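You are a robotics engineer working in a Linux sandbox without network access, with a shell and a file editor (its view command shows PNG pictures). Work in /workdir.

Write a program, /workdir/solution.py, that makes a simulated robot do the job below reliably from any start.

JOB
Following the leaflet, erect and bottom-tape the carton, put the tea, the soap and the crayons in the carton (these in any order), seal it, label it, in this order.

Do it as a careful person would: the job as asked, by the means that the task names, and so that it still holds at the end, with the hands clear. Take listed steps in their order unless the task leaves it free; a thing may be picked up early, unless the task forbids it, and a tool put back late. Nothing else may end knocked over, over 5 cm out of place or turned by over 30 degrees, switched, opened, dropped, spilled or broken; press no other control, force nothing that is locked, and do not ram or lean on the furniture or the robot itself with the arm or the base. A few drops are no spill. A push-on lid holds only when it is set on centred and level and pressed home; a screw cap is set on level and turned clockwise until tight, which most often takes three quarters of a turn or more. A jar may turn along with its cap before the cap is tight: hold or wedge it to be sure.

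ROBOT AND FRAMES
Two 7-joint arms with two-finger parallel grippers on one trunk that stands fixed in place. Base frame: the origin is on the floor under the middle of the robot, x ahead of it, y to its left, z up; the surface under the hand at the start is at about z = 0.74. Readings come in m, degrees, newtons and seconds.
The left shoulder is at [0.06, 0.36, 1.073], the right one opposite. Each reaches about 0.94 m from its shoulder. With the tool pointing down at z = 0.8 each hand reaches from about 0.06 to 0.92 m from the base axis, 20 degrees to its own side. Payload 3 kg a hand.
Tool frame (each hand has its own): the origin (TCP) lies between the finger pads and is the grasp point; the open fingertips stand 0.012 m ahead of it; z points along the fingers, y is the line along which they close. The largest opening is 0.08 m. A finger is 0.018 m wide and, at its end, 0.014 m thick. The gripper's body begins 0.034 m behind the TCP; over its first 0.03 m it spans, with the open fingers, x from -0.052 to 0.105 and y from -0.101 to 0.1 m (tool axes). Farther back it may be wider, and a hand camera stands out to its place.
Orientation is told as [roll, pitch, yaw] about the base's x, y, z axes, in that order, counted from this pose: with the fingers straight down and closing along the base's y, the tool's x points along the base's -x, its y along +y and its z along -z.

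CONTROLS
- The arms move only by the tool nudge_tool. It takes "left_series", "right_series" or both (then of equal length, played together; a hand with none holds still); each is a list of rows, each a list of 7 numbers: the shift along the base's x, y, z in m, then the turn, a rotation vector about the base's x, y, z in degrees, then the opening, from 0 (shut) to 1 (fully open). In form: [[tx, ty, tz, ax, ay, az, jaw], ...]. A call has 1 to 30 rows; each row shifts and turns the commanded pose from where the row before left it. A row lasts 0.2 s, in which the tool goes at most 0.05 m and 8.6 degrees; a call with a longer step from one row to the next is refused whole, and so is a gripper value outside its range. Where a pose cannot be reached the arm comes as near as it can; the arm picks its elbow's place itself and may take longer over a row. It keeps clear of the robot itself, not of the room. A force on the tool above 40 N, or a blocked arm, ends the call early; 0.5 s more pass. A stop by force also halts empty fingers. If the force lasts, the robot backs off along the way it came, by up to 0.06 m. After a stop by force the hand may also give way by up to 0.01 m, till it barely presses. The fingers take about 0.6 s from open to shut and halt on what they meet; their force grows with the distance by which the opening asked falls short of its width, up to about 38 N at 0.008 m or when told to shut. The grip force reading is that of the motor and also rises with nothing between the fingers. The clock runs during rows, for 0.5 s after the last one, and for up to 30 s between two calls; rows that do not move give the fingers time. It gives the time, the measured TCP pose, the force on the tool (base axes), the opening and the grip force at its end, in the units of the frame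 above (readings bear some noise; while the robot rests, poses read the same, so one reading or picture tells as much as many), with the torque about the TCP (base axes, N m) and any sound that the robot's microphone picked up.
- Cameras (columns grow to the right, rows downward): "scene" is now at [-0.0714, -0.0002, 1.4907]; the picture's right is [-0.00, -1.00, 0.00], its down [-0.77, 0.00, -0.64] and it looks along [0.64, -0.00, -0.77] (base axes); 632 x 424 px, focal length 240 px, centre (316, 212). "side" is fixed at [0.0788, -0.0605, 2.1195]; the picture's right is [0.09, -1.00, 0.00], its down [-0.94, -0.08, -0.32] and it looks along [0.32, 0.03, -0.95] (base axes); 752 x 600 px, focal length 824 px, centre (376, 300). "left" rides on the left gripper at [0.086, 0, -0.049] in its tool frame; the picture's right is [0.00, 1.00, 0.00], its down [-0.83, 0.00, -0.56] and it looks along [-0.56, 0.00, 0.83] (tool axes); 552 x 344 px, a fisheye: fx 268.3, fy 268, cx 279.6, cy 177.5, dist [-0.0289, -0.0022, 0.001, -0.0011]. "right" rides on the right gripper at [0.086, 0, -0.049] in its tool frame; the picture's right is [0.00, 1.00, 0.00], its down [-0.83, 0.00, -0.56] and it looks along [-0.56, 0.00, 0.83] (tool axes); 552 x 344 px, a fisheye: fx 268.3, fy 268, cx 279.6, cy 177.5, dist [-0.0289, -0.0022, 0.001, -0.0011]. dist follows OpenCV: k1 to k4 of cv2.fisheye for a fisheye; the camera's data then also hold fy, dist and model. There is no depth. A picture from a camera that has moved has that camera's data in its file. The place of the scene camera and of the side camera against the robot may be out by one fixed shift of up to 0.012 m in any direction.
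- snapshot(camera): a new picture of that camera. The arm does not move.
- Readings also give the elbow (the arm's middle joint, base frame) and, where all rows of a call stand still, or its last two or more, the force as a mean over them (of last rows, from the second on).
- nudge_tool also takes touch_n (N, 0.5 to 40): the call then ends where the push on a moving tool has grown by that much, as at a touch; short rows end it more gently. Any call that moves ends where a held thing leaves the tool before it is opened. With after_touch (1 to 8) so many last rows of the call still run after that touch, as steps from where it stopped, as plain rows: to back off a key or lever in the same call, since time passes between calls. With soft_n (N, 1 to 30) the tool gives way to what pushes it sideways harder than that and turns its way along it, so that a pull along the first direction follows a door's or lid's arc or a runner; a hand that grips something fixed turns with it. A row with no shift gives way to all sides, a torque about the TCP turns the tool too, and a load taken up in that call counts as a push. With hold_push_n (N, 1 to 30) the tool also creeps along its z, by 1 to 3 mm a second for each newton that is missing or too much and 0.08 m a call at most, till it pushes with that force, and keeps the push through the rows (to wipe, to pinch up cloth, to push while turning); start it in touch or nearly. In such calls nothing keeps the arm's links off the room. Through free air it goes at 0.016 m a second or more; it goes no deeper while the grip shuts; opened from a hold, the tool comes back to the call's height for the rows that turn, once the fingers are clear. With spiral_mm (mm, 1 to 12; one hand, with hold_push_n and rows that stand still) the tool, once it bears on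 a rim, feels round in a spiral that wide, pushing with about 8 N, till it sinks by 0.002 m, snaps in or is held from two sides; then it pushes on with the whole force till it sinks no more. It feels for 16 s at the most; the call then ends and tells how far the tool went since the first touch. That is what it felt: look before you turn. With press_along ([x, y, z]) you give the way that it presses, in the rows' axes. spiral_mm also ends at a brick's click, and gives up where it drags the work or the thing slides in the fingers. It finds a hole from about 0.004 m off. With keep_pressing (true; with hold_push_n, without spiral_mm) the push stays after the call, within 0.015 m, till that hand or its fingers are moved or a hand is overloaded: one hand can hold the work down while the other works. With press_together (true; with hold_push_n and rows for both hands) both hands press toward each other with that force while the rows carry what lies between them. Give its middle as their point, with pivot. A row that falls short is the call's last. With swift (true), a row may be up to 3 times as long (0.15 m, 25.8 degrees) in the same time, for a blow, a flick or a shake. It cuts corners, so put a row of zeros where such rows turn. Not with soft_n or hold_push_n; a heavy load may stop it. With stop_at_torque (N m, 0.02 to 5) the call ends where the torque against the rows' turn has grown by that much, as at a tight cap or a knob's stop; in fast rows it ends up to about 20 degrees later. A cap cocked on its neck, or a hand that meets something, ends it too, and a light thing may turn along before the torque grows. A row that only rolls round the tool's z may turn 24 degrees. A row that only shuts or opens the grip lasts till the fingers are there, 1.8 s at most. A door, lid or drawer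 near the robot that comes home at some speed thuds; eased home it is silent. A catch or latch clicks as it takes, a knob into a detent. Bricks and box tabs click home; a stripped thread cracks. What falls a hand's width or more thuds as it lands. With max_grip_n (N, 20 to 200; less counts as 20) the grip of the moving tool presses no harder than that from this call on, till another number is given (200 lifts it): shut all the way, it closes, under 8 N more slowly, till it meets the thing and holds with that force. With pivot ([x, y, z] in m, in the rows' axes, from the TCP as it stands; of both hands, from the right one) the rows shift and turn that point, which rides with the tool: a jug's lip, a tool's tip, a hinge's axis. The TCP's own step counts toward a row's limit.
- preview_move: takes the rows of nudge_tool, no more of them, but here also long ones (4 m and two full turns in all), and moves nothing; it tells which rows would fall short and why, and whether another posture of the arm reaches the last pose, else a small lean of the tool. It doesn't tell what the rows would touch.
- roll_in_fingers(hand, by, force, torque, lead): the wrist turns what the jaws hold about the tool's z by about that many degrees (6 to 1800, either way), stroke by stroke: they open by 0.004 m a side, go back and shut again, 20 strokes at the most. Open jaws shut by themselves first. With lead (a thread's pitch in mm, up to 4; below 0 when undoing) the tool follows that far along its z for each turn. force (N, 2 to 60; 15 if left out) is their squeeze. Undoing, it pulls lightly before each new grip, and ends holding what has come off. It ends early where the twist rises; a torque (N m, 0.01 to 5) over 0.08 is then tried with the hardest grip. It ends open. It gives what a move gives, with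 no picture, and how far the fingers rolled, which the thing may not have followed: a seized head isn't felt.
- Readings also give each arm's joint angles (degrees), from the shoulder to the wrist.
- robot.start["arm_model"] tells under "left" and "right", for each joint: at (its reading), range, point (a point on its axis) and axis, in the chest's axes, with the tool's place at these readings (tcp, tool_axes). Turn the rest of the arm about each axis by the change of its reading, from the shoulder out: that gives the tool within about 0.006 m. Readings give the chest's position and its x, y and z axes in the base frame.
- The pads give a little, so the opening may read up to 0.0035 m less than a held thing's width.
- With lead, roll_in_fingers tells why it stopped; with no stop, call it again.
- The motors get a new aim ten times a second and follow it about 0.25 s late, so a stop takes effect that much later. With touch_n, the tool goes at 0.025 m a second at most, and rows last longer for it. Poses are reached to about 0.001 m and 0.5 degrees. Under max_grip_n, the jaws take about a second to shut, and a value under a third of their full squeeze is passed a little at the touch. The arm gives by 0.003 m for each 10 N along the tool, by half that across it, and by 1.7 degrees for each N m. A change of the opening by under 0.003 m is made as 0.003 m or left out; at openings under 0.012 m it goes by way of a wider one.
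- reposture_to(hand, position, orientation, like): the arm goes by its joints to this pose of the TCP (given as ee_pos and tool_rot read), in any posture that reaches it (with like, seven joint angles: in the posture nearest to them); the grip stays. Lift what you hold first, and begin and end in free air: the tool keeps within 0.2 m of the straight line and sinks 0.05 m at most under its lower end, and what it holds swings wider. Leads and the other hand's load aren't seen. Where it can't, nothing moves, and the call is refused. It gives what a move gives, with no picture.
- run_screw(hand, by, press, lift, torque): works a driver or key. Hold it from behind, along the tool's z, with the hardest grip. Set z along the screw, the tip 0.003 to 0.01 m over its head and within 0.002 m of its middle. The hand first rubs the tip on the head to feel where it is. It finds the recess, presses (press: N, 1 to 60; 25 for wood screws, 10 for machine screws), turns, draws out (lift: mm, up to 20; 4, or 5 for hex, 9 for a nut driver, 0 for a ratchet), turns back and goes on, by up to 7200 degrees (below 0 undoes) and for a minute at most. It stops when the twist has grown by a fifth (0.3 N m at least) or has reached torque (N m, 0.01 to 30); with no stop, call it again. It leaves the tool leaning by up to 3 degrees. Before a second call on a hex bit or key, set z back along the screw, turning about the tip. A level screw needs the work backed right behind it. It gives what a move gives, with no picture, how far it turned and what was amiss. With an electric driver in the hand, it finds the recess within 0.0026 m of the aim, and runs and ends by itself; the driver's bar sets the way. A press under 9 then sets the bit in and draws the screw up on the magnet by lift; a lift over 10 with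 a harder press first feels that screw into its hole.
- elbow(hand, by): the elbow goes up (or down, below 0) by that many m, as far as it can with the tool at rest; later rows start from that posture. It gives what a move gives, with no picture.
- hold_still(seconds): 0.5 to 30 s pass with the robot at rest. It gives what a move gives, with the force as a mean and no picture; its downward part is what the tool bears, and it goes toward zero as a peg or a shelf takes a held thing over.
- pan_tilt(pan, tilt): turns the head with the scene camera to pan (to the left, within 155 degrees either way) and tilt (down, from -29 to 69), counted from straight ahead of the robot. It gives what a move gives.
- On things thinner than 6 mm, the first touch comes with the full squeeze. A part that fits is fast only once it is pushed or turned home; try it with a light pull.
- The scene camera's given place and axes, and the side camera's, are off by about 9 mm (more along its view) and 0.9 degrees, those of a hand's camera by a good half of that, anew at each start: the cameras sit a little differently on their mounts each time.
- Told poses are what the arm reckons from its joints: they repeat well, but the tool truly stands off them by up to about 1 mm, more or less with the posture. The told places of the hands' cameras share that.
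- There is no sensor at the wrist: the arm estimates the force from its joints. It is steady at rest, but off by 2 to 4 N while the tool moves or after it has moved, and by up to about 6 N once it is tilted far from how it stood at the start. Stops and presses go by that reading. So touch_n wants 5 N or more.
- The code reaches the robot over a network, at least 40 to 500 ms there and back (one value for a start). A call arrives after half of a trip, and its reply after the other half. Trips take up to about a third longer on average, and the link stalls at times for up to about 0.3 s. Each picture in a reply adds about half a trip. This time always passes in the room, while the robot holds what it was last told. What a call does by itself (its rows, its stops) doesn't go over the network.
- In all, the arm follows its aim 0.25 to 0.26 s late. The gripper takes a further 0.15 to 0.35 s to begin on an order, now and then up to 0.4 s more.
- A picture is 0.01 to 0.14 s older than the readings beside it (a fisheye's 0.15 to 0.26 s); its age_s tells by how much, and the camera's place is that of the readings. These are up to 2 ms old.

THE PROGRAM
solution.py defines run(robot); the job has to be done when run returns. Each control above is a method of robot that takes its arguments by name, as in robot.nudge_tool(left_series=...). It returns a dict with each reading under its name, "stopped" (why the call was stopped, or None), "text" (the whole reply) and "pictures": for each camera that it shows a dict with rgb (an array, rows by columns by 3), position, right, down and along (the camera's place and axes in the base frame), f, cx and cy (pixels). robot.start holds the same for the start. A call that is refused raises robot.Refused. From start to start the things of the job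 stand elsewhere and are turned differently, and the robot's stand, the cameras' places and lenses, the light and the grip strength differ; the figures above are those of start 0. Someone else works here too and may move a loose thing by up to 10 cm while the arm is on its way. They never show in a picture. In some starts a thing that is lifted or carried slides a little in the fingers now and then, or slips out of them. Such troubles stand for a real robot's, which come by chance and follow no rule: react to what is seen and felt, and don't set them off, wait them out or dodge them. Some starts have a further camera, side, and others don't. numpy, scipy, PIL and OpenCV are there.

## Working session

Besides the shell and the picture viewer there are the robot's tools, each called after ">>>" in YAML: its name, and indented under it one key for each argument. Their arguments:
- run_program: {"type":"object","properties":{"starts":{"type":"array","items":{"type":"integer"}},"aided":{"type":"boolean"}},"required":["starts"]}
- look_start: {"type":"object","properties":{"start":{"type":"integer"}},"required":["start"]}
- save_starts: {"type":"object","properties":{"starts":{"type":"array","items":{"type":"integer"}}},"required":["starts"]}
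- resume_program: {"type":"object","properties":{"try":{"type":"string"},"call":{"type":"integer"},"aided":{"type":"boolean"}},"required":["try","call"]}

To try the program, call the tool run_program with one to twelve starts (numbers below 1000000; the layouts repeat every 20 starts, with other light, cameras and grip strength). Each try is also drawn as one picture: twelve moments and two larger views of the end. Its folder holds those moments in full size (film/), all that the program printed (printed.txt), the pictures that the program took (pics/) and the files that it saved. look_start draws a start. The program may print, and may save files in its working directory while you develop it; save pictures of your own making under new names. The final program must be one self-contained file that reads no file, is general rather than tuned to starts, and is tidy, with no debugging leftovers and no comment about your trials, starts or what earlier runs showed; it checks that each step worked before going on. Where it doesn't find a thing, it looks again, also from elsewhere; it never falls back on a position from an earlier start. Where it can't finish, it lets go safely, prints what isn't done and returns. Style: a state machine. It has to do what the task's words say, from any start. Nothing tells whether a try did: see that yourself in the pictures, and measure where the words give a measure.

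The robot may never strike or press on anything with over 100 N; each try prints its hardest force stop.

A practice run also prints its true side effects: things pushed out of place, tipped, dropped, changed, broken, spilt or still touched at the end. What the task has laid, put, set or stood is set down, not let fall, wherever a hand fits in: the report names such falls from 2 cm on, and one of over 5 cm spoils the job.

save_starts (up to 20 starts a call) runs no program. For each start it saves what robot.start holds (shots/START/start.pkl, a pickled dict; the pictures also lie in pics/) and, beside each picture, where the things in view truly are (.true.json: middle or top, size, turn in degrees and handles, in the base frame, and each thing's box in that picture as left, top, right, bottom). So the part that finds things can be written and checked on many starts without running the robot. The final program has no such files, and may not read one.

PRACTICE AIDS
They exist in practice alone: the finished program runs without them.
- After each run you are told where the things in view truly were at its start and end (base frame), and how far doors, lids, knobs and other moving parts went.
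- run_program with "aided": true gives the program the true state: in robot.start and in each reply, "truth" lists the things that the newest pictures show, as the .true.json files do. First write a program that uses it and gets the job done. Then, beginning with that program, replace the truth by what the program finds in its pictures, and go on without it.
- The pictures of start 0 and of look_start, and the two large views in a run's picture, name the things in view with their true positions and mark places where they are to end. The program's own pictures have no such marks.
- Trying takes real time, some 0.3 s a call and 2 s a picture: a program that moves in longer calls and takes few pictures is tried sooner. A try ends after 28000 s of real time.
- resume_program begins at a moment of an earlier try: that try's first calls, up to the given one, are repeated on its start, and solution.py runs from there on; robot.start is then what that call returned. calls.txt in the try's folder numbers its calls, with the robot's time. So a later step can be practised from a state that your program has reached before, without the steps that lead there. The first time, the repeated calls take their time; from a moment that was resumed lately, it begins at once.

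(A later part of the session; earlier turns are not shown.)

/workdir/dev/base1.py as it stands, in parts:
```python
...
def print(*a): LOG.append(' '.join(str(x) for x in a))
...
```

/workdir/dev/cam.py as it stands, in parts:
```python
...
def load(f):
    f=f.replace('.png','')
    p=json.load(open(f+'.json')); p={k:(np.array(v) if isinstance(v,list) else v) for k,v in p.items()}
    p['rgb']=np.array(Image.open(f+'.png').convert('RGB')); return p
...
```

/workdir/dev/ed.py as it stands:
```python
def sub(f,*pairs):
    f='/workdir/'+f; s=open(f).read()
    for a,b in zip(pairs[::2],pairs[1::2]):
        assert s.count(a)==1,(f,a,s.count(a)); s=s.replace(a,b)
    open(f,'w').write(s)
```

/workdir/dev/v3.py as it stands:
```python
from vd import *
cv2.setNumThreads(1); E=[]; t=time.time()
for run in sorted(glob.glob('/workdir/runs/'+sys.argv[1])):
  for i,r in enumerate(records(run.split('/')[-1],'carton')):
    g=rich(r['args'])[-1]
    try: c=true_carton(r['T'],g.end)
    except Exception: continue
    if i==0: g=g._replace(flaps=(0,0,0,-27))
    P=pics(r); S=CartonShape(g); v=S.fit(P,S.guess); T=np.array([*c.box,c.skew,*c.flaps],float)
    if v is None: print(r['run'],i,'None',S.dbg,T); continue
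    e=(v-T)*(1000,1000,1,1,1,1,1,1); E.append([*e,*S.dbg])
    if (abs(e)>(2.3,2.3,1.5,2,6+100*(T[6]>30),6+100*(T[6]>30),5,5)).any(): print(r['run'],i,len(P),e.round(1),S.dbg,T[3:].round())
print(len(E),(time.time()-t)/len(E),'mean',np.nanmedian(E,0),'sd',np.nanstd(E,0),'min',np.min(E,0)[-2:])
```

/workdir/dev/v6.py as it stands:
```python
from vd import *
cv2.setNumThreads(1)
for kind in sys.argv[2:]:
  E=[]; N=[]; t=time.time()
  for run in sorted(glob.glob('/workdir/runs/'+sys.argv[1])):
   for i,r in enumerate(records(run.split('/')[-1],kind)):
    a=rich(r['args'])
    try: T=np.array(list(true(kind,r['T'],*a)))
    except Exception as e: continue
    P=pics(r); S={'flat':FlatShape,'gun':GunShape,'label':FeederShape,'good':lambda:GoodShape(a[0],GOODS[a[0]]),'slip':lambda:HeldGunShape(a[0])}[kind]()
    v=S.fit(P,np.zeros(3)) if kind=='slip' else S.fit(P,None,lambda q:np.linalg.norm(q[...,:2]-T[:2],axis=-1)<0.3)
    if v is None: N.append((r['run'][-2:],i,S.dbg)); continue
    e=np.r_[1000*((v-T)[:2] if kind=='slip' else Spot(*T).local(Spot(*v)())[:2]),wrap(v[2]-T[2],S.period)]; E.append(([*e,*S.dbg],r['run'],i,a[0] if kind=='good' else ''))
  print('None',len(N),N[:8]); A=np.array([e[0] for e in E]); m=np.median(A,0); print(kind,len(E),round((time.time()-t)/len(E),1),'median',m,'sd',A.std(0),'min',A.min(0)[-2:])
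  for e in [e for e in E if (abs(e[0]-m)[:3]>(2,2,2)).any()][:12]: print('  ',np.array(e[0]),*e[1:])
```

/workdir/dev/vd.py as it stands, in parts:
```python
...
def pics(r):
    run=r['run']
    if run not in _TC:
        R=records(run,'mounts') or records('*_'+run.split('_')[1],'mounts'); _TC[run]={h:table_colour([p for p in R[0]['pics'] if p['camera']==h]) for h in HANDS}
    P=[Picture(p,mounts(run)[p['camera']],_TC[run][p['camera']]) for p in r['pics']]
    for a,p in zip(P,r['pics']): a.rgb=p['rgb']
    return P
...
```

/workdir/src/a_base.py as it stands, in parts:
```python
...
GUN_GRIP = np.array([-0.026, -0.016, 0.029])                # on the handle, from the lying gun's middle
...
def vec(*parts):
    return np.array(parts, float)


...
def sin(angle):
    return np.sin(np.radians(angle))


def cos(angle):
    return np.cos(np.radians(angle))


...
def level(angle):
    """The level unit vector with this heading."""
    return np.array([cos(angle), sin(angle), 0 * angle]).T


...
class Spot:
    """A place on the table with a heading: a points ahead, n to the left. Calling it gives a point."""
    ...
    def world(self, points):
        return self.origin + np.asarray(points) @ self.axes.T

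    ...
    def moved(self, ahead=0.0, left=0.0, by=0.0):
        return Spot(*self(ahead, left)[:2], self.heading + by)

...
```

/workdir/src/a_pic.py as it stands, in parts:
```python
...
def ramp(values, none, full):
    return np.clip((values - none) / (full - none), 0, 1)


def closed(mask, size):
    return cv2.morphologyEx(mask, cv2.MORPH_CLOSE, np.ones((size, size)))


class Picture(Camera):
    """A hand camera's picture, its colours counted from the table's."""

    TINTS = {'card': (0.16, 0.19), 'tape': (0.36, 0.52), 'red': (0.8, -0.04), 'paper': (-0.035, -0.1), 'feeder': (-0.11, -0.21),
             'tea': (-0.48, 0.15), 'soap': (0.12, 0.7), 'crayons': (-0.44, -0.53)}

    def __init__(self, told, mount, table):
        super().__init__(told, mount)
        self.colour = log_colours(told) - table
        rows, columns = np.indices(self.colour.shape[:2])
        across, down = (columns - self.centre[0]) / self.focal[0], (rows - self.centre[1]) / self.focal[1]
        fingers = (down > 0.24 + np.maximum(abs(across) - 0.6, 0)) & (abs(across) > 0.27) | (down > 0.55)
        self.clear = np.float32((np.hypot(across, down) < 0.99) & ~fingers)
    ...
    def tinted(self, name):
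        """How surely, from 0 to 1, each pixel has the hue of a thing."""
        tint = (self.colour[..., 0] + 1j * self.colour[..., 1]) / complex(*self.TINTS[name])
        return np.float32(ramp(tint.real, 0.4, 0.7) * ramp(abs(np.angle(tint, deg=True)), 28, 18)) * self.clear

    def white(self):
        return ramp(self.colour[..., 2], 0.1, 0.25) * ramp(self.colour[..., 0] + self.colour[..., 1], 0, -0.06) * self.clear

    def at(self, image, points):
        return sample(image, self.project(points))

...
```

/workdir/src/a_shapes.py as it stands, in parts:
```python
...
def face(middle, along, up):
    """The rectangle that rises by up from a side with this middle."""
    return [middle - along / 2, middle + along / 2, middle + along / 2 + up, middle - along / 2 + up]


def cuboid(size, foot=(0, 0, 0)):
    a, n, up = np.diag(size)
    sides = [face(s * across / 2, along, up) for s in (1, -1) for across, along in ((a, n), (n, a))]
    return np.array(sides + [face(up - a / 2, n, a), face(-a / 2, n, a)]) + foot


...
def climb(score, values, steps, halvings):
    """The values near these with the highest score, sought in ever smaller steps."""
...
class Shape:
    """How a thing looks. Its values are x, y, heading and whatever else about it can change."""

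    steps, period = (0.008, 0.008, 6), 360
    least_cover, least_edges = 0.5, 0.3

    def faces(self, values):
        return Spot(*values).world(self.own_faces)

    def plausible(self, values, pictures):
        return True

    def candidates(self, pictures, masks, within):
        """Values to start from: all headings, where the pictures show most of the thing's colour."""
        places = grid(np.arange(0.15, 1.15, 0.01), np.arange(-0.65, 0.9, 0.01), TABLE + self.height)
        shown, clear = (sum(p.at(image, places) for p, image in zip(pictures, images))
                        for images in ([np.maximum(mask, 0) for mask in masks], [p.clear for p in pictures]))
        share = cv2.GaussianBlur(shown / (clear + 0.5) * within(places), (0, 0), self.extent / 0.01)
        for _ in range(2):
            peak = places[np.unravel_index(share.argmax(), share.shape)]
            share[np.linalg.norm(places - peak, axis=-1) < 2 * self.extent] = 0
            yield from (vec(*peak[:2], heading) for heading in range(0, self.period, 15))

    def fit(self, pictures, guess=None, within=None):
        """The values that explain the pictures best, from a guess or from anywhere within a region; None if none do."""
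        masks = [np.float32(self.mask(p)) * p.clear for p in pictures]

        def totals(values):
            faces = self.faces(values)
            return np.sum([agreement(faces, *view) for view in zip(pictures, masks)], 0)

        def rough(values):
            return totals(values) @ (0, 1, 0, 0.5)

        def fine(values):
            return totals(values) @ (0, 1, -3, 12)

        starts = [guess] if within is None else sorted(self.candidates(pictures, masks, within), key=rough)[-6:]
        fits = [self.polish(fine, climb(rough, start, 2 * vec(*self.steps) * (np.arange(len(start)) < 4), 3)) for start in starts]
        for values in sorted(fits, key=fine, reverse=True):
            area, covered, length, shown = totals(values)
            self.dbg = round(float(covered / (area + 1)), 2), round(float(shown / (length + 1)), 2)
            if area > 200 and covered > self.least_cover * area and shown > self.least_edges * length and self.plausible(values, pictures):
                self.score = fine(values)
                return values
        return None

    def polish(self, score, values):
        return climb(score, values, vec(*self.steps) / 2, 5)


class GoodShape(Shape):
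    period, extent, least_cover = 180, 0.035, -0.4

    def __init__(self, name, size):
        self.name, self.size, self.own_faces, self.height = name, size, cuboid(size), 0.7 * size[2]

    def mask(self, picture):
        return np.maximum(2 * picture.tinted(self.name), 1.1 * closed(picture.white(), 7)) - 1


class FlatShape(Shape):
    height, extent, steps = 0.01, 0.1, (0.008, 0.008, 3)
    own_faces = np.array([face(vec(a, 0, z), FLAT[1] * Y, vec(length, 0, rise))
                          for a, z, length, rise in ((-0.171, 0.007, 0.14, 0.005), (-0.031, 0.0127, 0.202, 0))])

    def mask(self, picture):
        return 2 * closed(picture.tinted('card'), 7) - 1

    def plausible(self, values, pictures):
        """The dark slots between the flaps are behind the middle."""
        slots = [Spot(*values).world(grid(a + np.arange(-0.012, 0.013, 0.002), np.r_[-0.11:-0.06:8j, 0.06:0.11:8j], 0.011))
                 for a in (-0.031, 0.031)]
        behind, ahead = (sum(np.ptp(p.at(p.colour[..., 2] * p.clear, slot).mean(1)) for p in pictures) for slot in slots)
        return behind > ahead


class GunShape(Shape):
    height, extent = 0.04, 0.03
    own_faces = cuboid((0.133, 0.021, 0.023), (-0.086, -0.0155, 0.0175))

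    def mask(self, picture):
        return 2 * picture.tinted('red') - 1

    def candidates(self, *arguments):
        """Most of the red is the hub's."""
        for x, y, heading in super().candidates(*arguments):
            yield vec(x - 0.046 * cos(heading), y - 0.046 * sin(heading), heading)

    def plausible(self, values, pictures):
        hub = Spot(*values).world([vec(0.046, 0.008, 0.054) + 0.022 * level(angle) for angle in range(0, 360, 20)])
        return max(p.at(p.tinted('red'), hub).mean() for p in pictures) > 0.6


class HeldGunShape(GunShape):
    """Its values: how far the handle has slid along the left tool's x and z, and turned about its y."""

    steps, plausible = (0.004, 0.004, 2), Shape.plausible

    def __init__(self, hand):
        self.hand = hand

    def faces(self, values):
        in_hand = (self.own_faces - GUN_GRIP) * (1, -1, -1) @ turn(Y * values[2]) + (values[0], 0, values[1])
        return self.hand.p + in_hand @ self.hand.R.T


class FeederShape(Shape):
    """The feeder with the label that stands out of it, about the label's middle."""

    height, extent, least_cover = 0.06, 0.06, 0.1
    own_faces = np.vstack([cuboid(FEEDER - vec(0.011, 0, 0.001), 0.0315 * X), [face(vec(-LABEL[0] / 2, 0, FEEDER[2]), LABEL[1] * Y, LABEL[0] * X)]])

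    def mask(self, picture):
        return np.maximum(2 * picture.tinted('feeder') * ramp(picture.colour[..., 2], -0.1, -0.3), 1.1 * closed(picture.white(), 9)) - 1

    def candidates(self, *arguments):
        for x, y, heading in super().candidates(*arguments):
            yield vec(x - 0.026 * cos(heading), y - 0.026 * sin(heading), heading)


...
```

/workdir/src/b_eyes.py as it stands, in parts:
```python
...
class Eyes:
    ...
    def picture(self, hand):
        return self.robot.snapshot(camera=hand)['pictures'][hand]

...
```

View /tmp/a.png

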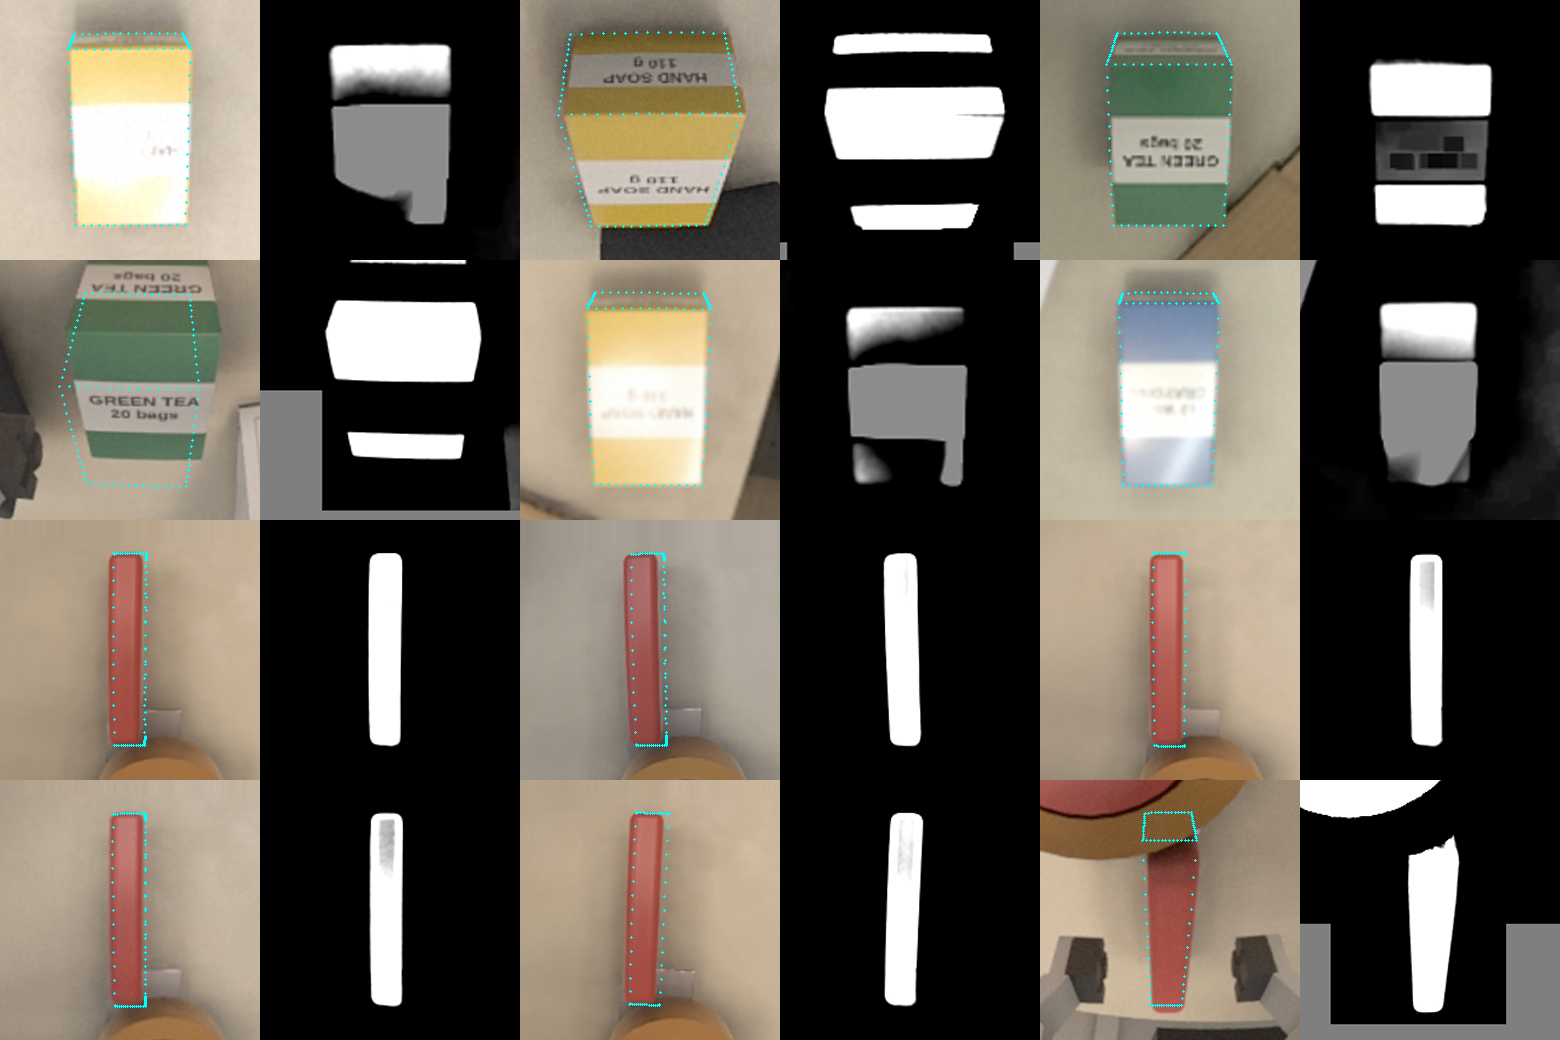

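```bash
cd /workdir/dev && export OMP_NUM_THREADS=1 && python3 - <<'E'
from ed import sub
sub('src/a_pic.py',
"""'paper': (-0.035, -0.1), 'feeder': (-0.11, -0.21),
             'tea': (-0.48, 0.15), 'soap': (0.12, 0.7), 'crayons': (-0.44, -0.53)}""",
"""'paper': (-0.05, -0.1), 'feeder': (-0.11, -0.21),
             'tea': (-0.3, 0.09), 'soap': (0.02, 0.3), 'crayons': (-0.36, -0.5)}""",
"""        return ramp(self.colour[..., 2], 0.1, 0.25) * ramp(self.colour[..., 0] + self.colour[..., 1], 0, -0.06) * self.clear""",
"""        return self.tinted('paper') * ramp(self.colour[..., 2], least - 0.15, least)""",
"def white(self):","def white(self, least=-0.1):")
sub('src/a_shapes.py',
"180, 0.035, -0.4","180, 0.035, 0.25",
"1.1 * closed(picture.white(), 7)) - 1","1.2 * closed(picture.white(-0.5), 7)) - 1",
"""    own_faces = cuboid((0.133, 0.021, 0.023), (-0.086, -0.0155, 0.0175))
""","""    handle = cuboid((0.133, 0.021, 0.023), (-0.086, -0.017, 0.0175))
    own_faces = np.vstack([handle, [face(vec(0.022, 0.008, 0.056), 0.048 * Y, 0.048 * X)]])
""",
"return 2 * picture.tinted('red') - 1","return np.maximum(2 * picture.tinted('red'), picture.tinted('tape')) - 1",
"""
    def plausible(self, values, pictures):
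        hub = Spot(*values).world([vec(0.046, 0.008, 0.054) + 0.022 * level(angle) for angle in range(0, 360, 20)])
        return max(p.at(p.tinted('red'), hub).mean() for p in pictures) > 0.6
""","",
"steps, plausible = (0.004, 0.004, 2), Shape.plausible","steps = (0.004, 0.004, 2)",
"(self.own_faces - GUN_GRIP)","(self.handle - GUN_GRIP)",
"class GunShape(Shape):\n",'class GunShape(Shape):\n    """The red parts of the lying gun: its handle and the middle of its hub."""\n\n')
E
sed -i 's/sd.,A.std(0)/sd'"'"',1.48*np.median(abs(A-m),0)/' v6.py
(python3 v6.py '06[24]*' good > /tmp/g.txt &  python3 v6.py '06[24]*' gun label > /tmp/h.txt; wait); cat /tmp/g.txt /tmp/h.txt
```

```text
None 8 [('t0', 0, (0.2, 0.09)), ('20', 0, (0.2, 0.09)), ('20', 4, (0.2, 0.1)), ('21', 2, (0.14, 0.08)), ('24', 6, (0.09, 0.4)), ('28', 8, (0.04, 0.4)), ('33', 2, (0.2, 0.18)), ('33', 4, (0.2, 0.13))]
good 108 0.4 median [0.   0.19 0.   0.52 0.64] sd [2.   0.83 0.46 0.09 0.07] min [0.27 0.35]
   [ 2.98 -2.09 -0.06  0.45  0.6 ] 062_start0 7 crayons
   [12.    0.77 -0.06  0.42  0.37] 062_start13 0 tea
   [-6.86 -0.23 -0.44  0.55  0.5 ] 062_start13 2 soap
   [25.95 -5.9   0.88  0.43  0.62] 062_start17 1 tea
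   [-13.51  -0.77   0.75   0.43   0.38] 062_start17 2 tea
   [-7.43  0.09 -0.06  0.54  0.5 ] 062_start17 4 soap
   [-13.42   0.94  -1.38   0.44   0.39] 064_start20 2 tea
   [ 7.5  -0.25  0.75  0.54  0.5 ] 064_start21 6 soap
   [ 2.71  0.87 -0.56  0.45  0.44] 064_start22 0 tea
   [ 3.96  0.78 -0.38  0.55  0.41] 064_start22 1 tea
   [ 7.78  0.91 -0.25  0.55  0.48] 064_start22 2 soap
   [ 7.36 -0.64  0.25  0.52  0.49] 064_start24 2 soap
None 15 [('t0', 0, (0.27, 0.06)), ('t0', 1, (0.81, 0.16)), ('t0', 3, (0.8, 0.12)), ('17', 0, (0.34, 0.09)), ('20', 1, (0.75, 0.16)), ('20', 2, (0.4, 0.1)), ('20', 3, (0.76, 0.13)), ('21', 0, (0.3, 0.07))]
gun 17 0.8 median [-0.53 -0.65  0.    0.86  0.67] sd [1.1  0.53 0.55 0.06 0.06] min [0.7  0.36]
   [-12.2   -0.02  -0.75   0.85   0.44] 062_start17 1 
   [-13.85   0.25  -0.81   0.76   0.36] 064_start28 1 
   [-11.72  -0.63  -0.44   0.75   0.44] 064_start28 3 
   [-0.11 -2.76  0.19  0.87  0.68] 064_start31 0 
   [-14.03   0.27  -0.19   0.97   0.43] 064_start31 1 
   [-11.51  -1.55   0.     0.7    0.4 ] 064_start33 1 
   [ 3.51 -0.65  0.    0.9   0.59] 064_start35 0 
   [-15.96  -0.86  -0.75   0.8    0.41] 064_start35 1 
None 0 []
label 3 0.3 median [ 0.15 -0.23  0.12  0.39  0.57] sd [0.12 0.55 0.   0.   0.03] min [0.38 0.54]
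```

```bash
cd /workdir/dev && export OMP_NUM_THREADS=1 && python3 - <<'E'
from ed import sub
sub('src/a_shapes.py',
"[np.maximum(mask, 0) for mask in masks]","[np.maximum(mask - 0.25, 0) for mask in masks]",
"""        fits = [self.polish(fine, climb(rough, start, 2 * vec(*self.steps) * (np.arange(len(start)) < 4), 3)) for start in starts]
        for values in sorted(fits, key=fine, reverse=True):
            area, covered, length, shown = totals(values)
            self.dbg = round(float(covered / (area + 1)), 2), round(float(shown / (length + 1)), 2)
            if area > 200 and covered > self.least_cover * area and shown > self.least_edges * length and self.plausible(values, pictures):
                self.score = fine(values)
                return values
        return None

    def polish(self, score, values):
        return climb(score, values, vec(*self.steps) / 2, 5)
""",
"""        fits = [self.polish(fine, climb(rough, start, 2 * vec(*self.steps), 3)) for start in starts]
        values = max(fits, key=lambda fit: (self.plausible(fit, pictures), fine(fit)))
        hops = [np.r_[values[:2] + size * level(values[2] + by)[:2], values[2:]] for size in (0.007, 0.014) for by in range(0, 360, 90)]
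        values = self.polish(fine, max([values] + [climb(fine, hop, vec(*self.steps) / 4, 2) for hop in hops], key=fine))
        area, covered, length, shown = totals(values)
        self.dbg = round(float(covered / (area + 1)), 2), round(float(shown / (length + 1)), 2)
        self.score = fine(values)
        if area > 200 and covered > self.least_cover * area and shown > self.least_edges * length and self.plausible(values, pictures):
            return values
        return None

    def polish(self, score, values):
        return climb(score, values, vec(*self.steps) / 2, 5)
""")
E
(python3 v6.py '06[24]*' good > /tmp/g.txt &  python3 v6.py '06[24]*' gun label > /tmp/h.txt; wait); cat /tmp/g.txt /tmp/h.txt
```

```text
None 6 [('t0', 0, (0.19, 0.66)), ('20', 0, (0.2, 0.67)), ('20', 4, (0.18, 0.64)), ('21', 2, (0.24, 0.71)), ('24', 6, (0.1, 0.68)), ('28', 8, (0.13, 0.66))]
good 110 0.5 median [0.07 0.16 0.   0.51 0.66] sd [1.16 0.87 0.37 0.08 0.04] min [0.26 0.35]
   [ 0.05 -1.89 -0.06  0.5   0.63] 062_start0 7 crayons
   [26.16 -5.42 -0.06  0.43  0.64] 062_start17 1 tea
   [-3.8  -0.28 -0.25  0.58  0.62] 064_start20 7 crayons
   [14.11 -8.07 -1.    0.52  0.67] 064_start28 5 tea
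   [-3.15 -0.59  0.69  0.4   0.64] 064_start28 6 tea
   [4.71 0.17 0.56 0.44 0.61] 064_start28 9 soap
   [ 2.98  1.17 -0.19  0.59  0.65] 064_start28 10 crayons
   [2.24 0.06 0.25 0.55 0.66] 064_start29 1 tea
   [-2.27  0.65 -0.12  0.41  0.66] 064_start31 0 tea
   [ 2.38 -1.89  0.56  0.58  0.69] 064_start31 3 soap
   [-3.5   0.5   0.    0.41  0.66] 064_start31 4 tea
   [ 3.   -0.36  0.75  0.52  0.63] 064_start31 6 soap
None 15 [('t0', 0, (0.58, 0.14)), ('t0', 1, (0.86, 0.12)), ('t0', 3, (0.82, 0.14)), ('17', 0, (0.66, 0.16)), ('20', 1, (0.78, 0.14)), ('20', 2, (0.62, 0.16)), ('20', 3, (0.81, 0.13)), ('21', 0, (0.67, 0.18))]
gun 17 1.2 median [-0.71 -0.63  0.    0.86  0.68] sd [1.38 0.9  0.46 0.06 0.04] min [0.7 0.4]
   [-12.2   -0.02  -0.75   0.85   0.44] 062_start17 1 
   [-0.16 -2.73  0.25  0.92  0.69] 064_start22 0 
   [-11.46   0.18  -0.81   0.76   0.4 ] 064_start28 1 
   [-10.63  -0.63  -0.44   0.75   0.47] 064_start28 3 
   [-0.11 -2.76  0.19  0.87  0.68] 064_start31 0 
   [-14.03   0.27  -0.19   0.97   0.43] 064_start31 1 
   [-11.51  -1.55   0.     0.7    0.4 ] 064_start33 1 
   [-15.96  -0.86  -0.75   0.8    0.41] 064_start35 1 
None 0 []
label 3 0.5 median [ 0.15 -0.23  0.12  0.39  0.57] sd [0.12 0.55 0.   0.   0.03] min [0.38 0.54]
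```

```bash
cd /workdir/dev && export OMP_NUM_THREADS=1 && python3 - <<'E'
from ed import sub
sub('src/a_shapes.py',
"steps, period = (0.008, 0.008, 6), 360","steps, headings, mark = (0.008, 0.008, 6), range(0, 360, 15), (0, 0)",
"yield from (vec(*peak[:2], heading) for heading in range(0, self.period, 15))","yield from (vec(*Spot(*peak[:2], heading).moved(*-vec(*self.mark))) for heading in self.headings)",
"period, extent, least_cover = 180, 0.035, 0.25","headings, extent, least_cover, least_edges = range(0, 180, 15), 0.035, 0.0, 0.45",
"height, extent = 0.04, 0.03","height, extent, headings, mark = 0.056, 0.03, range(0, 360, 5), (0.046, 0.008)",
"np.maximum(2 * picture.tinted('red'), picture.tinted('tape')) - 1","2 * picture.tinted('red') - 1",
'''
    def candidates(self, *arguments):
        """Most of the red is the hub's."""
        for x, y, heading in super().candidates(*arguments):
            yield vec(x - 0.046 * cos(heading), y - 0.046 * sin(heading), heading)
''','',
'''
    def candidates(self, *arguments):
        for x, y, heading in super().candidates(*arguments):
            yield vec(x - 0.026 * cos(heading), y - 0.026 * sin(heading), heading)
''','',
"height, extent, least_cover = 0.06, 0.06, 0.1","height, extent, mark, least_cover = 0.06, 0.06, (0.035, 0), 0.1",
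"1.1 * closed(picture.white(), 9)","1.2 * closed(picture.white(), 9)",
"((-0.171, 0.007, 0.14, 0.005), (-0.031, 0.0127, 0.202, 0))","((-0.1725, 0.007, 0.14, 0.005), (-0.0325, 0.0127, 0.202, 0))",
)
sub('dev/v6.py','S.period','180 if kind=="good" else 360',"    P=pics(r);","    if kind=='gun' and i%2: continue\n    P=pics(r);")
E
(python3 v6.py '06[24]*' gun flat > /tmp/g.txt &  python3 v3.py '064*' > /tmp/h.txt; wait); cat /tmp/g.txt /tmp/h.txt
```

```text
None 0 []
gun 16 0.8 median [ 0.09 -0.93  0.03  0.88  0.68] sd [0.3  0.98 0.37 0.04 0.02] min [0.8  0.66]
   [-2.02 -0.43  0.81  0.86  0.68] 064_start24 0 
   [ 0.13 -2.96  0.06  0.88  0.68] 064_start31 0 
None 0 []
flat 31 1.0 median [-0.22 -0.82  0.14  0.93  0.63] sd [0.84 0.63 0.23 0.01 0.01] min [0.91 0.54]
   [4.56 0.01 0.08 0.94 0.54] 064_start24 0 
064_start20 7 1 [-1.  -0.5  0.  -0.5 -0.6 -0.6 -0.2 -5.9] (0.92, 0.61) [88. 89. 89. 53. 52.]
064_start21 0 2 [-2.3  0.1  0.3  0.4  2.5 -0.5 -1.6 -0.6] (0.92, 0.47) [ 47.   0.   0.   0. -28.]
064_start22 2 2 [-3.   1.6  1.3  0.8  1.5 -2.  -0.8  2.1] (0.91, 0.38) [ 88.   0.   0.  -0. -28.]
064_start33 7 1 [-2.5 -0.   0.2 -1.5 -0.5 -0.5 -0.3 -8.3] (0.89, 0.64) [88. 88. 88. 53. 52.]
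064_start35 0 2 [-2.4  0.  -0.1  0.4  0.5  1.   0.4  0.4] (0.92, 0.44) [ 37.   0.   0.   0. -27.]
131 1.412468127621949 mean [-0.18  0.5  -0.01 -0.12  0.    0.1  -0.3   0.4   0.9   0.52] sd [0.78 0.72 0.35 0.39 0.79 0.86 1.1  1.53 0.1  0.06] min [0.53 0.38]
```

```bash
cd /workdir/dev && cat fake.py F p3.py | cut -c1-260; python3 - <<'E'
import glob,pickle
s={}
for d in sorted(glob.glob('/workdir/runs/*/rec.pkl')):
    R=pickle.load(open(d,'rb'))
    if any(r['kind']=='mounts' for r in R): s.setdefault(int(d.split('start')[1].split('/')[0]),[]).append(d.split('/')[-2][:3])
print({k:v[-1] for k,v in sorted(s.items())})
E
```

```text
"""kinematic dry run of the job with ideal perception"""
import sys; from p3 import *; import kin as K
st.LW=float(os.environ.get('LW',1))
class Fake:
    class Refused(Exception): pass
    def __init__(s,i):
        s.start=start(i); s.k={h:K.Kin(s.start,h) for h in HANDS}; s.q={h:s.k[h].q0.copy() for h in HANDS}
        s.c={h:s.k[h].fk(s.q[h])[:2] for h in HANDS}; s.w={h:0.08 for h in HANDS}; s.n=s.rows=s.pics=0; s.out=[]; s.start=s.reply()
    def reply(s):
        r=dict(s.start); r['text']='time'
        for h in HANDS:
            p,R=s.c[h]; r[h+'_ee_pos']=list(p); r[h+'_tool_rot']=list(Rotation.from_matrix(R@DOWN).as_euler('xyz',degrees=True)); r[h+'_joint angles']=list(s.q[h])
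            r[h+'_wrist_force']=[0,0,30]; r[h+'_grasp_force']=25; r[h+'_width']=max(s.w[h],{'take_gun':0.022,'make_room':0.05,'pack':0.05}.get(getattr(getattr(s,'job',0),'state',0),0.003))
        return r
    def snapshot(s,camera): s.pics+=1; return s.start
    def hold_still(s,seconds): return s.reply()
    def reposture_to(s,hand,position,orientation,like): 
        c=vec(*position),Rotation.from_euler('xyz',orientation,degrees=True).as_matrix()@DOWN; k=s.k[hand]
        q,e=k.ik(np.clip(like,k.lim[:,0],k.lim[:,1]),*c,n=80); o='left' if hand=='right' else 'right'; So=s.k[o].spheres(s.q[o],s.w[o])
        Q=np.linspace(s.q[hand],q,9); g=min(K.gap(k.spheres(a,s.w[hand]),So) for a in Q); P=np.array([k.fk(a)[0] for a in Q]); sink=min(P[0,2],P[-1,2])-P[:,2].min()
        wide=np.linalg.norm(P-np.linspace(P[0],P[-1],9),axis=1).max()
        g=K.gap(k.spheres(q,s.w[hand]),So)
        if e>0.002 or g<0.006: s.note(f' REFUSED{hand[0]}(e{e*1000:.0f} g{g*1000:.0f} s{sink*1000:.0f})'); raise s.Refused
        if 'gun' in s.job.state and s.w['left']==0 and hand=='left' and wide>0.06: s.note(f' wide{wide*1000:.0f}')
        s.q[hand]=q; s.c[hand]=c; s.rows+=12; return s.reply()
    def elbow(s,hand,by):
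        k=s.k[hand]
        for _ in range(80):
            p,R,P,A=k.fk(s.q[hand]); n=np.linalg.svd(np.c_[np.cross(A,p-P),A].T)[2][-1]
            C=[k.ik(s.q[hand]+d*n,*s.c[hand])[0] for d in(5,-5)]; Z=[k.fk(c)[2][3,2] for c in C]
            if max(Z)<P[3,2]+3e-4: break
            s.q[hand]=C[np.argmax(Z)]
        return s.reply()
    def note(s,m):
        f=sys._getframe(); J=s.job
        while f.f_code.co_qualname.startswith(('Fake','Arms')) or f.f_code.co_name=='roll': f=f.f_back
        if m: s.out.append(f'{J.state}/{f.f_code.co_name if f.f_code.co_name!=J.state else ""}+{f.f_lineno-f.f_code.co_firstlineno}{m}')
    def nudge_tool(s,**kw):
        s.n+=1; rows={h:kw[h+'_series'] for h in HANDS if h+'_series' in kw}; g=o=1; jump=0; lims=set(); err={h:0 for h in HANDS}; J=s.job
        for i in range(len(next(iter(rows.values())))):
            s.rows+=1
            for h in rows:
                r=np.array(rows[h][i]); assert np.linalg.norm(r[:3])<=0.05 and np.linalg.norm(r[3:6])<=8.6 and 0<=r[6]<=1
                s.c[h]=s.c[h][0]+r[:3],turn(r[3:6])@s.c[h][1]; s.w[h]=0.08*r[6]
                q=s.q[h].copy()
                s.q[h],e=s.k[h].ik(q,*s.c[h]); err[h]=max(err[h],e); jump=max(jump,abs(q-s.q[h]).max()); lims|={f'{h[0]}{j+1}' for j in range(7) if abs(s.q[h][j]-s.k[h].lim[j]).min()<0.5}
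            S=[s.k[h].spheres(s.q[h],s.w[h]) for h in HANDS]; gun=J.state in('tape','return_gun','take_gun')
            if gun and s.w['left']==0: p,R=s.c['left']; S[0]=np.vstack([S[0]]+[[*(p+R@b[:3]),b[3]] for b in np.array([(-0.105,0,0,0.02),(-0.06,0,0,0.02),(0.05,-0.04,0,0.035),(0.095,-0.04,0,0.035),(0.072,0,0,0.035),(0.16,0.03,0,0.027)])])
            g=min(g,K.gap(*S))
            if J.layout:
                B=J.layout.fixed_blocks()[:2 if 'label' in J.state else 3]+([] if gun else gun_blocks(J.layout.gun))+([] if J.state in('pack','make_room') else [Block(p,GOODS[n]) for n,p in J.layout.goods.items()])
                G=[b.gap(np.vstack(S)) for b in B]
                if min(G)<o: o,which=min(G),f"{np.argmin(G)}s{B[np.argmin(G)].gap(np.vstack(S)[:,None]).argmin()}"
        m=''.join([f' gap{g*1000:.0f}' if g<0.003 else '',f' ob{which}:{o*1000:.0f}' if o<0.004 else '']+[f' {h[0]}err{e*1000:.0f}{np.round(s.q[h]).astype(int) if "-q" in sys.argv else ""}' for h,e in err.items() if e>0.003])
        s.note(m+''.join(' '+l for l in sorted(lims))+(f' jump{jump:.0f}' if jump>50 else '')+(''.join(str(np.round(s.q[h]).astype(int)) for h in rows)+'\n' if '-'+J.state in sys.argv else ''))
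        return s.reply()
for n in 'flat carton gun good label'.split(): setattr(Eyes,'fit_'+n,lambda s,*a:a[-1])
Eyes.fit_slip=lambda *a:(0,0,0)
Eyes.fit_mounts=lambda s,v:None
for i in [int(a) for a in sys.argv[1:] if a[0]!='-']:
    L,flat,_=layout(i); L.__class__=Layout; Eyes.find_all=lambda s,p:(L,flat)
    f=Fake(i); f.job=Job(f); f.job.run(); seen=Counter(); out=[]
    only=os.environ.get('ONLY','')
    for o in f.out:
        k=o.split('/')[0]; seen[k]+=1
        if (seen[k]<=int(os.environ.get('MAX',2)) or '\n' in o) and (not only or k in only): out.append(o)
    print(i,L.work,'stand',L.stand.origin[:2].round(2),f.n,f.rows,f.pics,'\n   ','; '.join(out))
#!/bin/bash
cd /workdir/dev; (python3 fake.py "$@" 0 1 2 3 4 5 6 7 8 9 > /tmp/f1 2>&1 &  python3 fake.py "$@" 10 11 12 13 14 15 16 17 18 19 > /tmp/f2 2>&1; wait); cat /tmp/f1 /tmp/f2 | sed 's/ stand.*//; s/pictures_from/pf/g; s/REFUSED/REF/g' | paste - - | cut -c1-420
import sys,time; from st import *; from truth import things, start; import cam
_h=open('h_truth.py').read(); exec([l for l in _h.splitlines() if l.startswith('_LEAF')][0]); import st
def layout(i):
    T=things(i); p=cam.load(f'../shots/{i}/pics/000_scene'); S=lambda n,d=0:Spot(*T[n]['centre'][:2],T[n]['yaw']+d)
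    G={0:(0.57,0.45,14),3:(0.55,0.52,14),8:(0.57,0.6,14),11:(0.62,0.66,12),12:(0.63,0.47,8),14:(0.62,0.51,-17),16:(0.62,0.48,16)}
    gun=S('red tape gun') if 'red tape gun' in T else Spot(*G[i])
    c=T['carton inside']; flat=Spot(*c['top'][:2],c['yaw']).moved(0.071,0.044)
    return Layout(st._table_from_scene(p),S('leaflet',90) if 'leaflet' in T else Spot(*_LEAF[tuple(T['return waybill']['centre'][:2])]),S('return waybill',90),gun,{n:S(n,90) for n in GOODS}),flat,p
if __name__=="__main__":
  st.LW=float(os.environ.get("LW",1))
  ims=[]
  for i in [int(a) for a in sys.argv[1:]] or range(20):
    L,flat,p=layout(i); t=time.time(); L.choose_places(flat); t=time.time()-t
    res=0.004; im=cam.ortho(p,[0,0,0.74],[0,-1,0],[1,0,0],(-0.75,0.55),(0.2,1.05),res,0).copy(); px=lambda q:(int((0.75-q[1])/res),int((1.05-q[0])/res))
    poly=lambda P,c:cv2.polylines(im,[np.array([px(q) for q in P])],True,c,1); rect=lambda s,l,w,c:poly([s(a*l/2,n*w/2) for a,n in((1,1),(1,-1),(-1,-1),(-1,1))],c)
    poly(L.table,(0,255,0)); rect(L.work,0.207,0.147,(0,0,255)); rect(L.stand,0.243,0.344,(0,160,255)); rect(L.leaflet.spot,0.193,0.42,(255,0,0)); mv=L.in_the_way(); gr=[]; rooms=[]
    for n in mv:
        s=L.free_place(n)
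        if isinstance(s,tuple): rooms.append(round(s[1]*1000)); s=s[0]
        L.goods[n]=s; rect(s,*GOODS[n][:2],(255,0,255))
    still=L.in_the_way()
    for n in list(GOODS): gr.append(round(1000*L.best_grip(n,L.goods[n],[PACKING[n][:3]])[2])); del L.goods[n]
    print(i,L.work,'stand',L.stand.origin[:2].round(2),[n[0] for n in mv],rooms,still,gr,L.labelling_place(L.work),f'{t:.1f}s')
    cv2.putText(im,str(i),(3,205),0,0.6,(255,255,0),2); ims.append(im)
  cam.show(ims,5)
{0: '062', 3: '047', 6: '062', 10: '047', 13: '062', 17: '062', 20: '064', 21: '064', 22: '064', 24: '064', 26: '064', 28: '064', 29: '064', 31: '064', 33: '064', 35: '064', 37: '064', 39: '064'}
```

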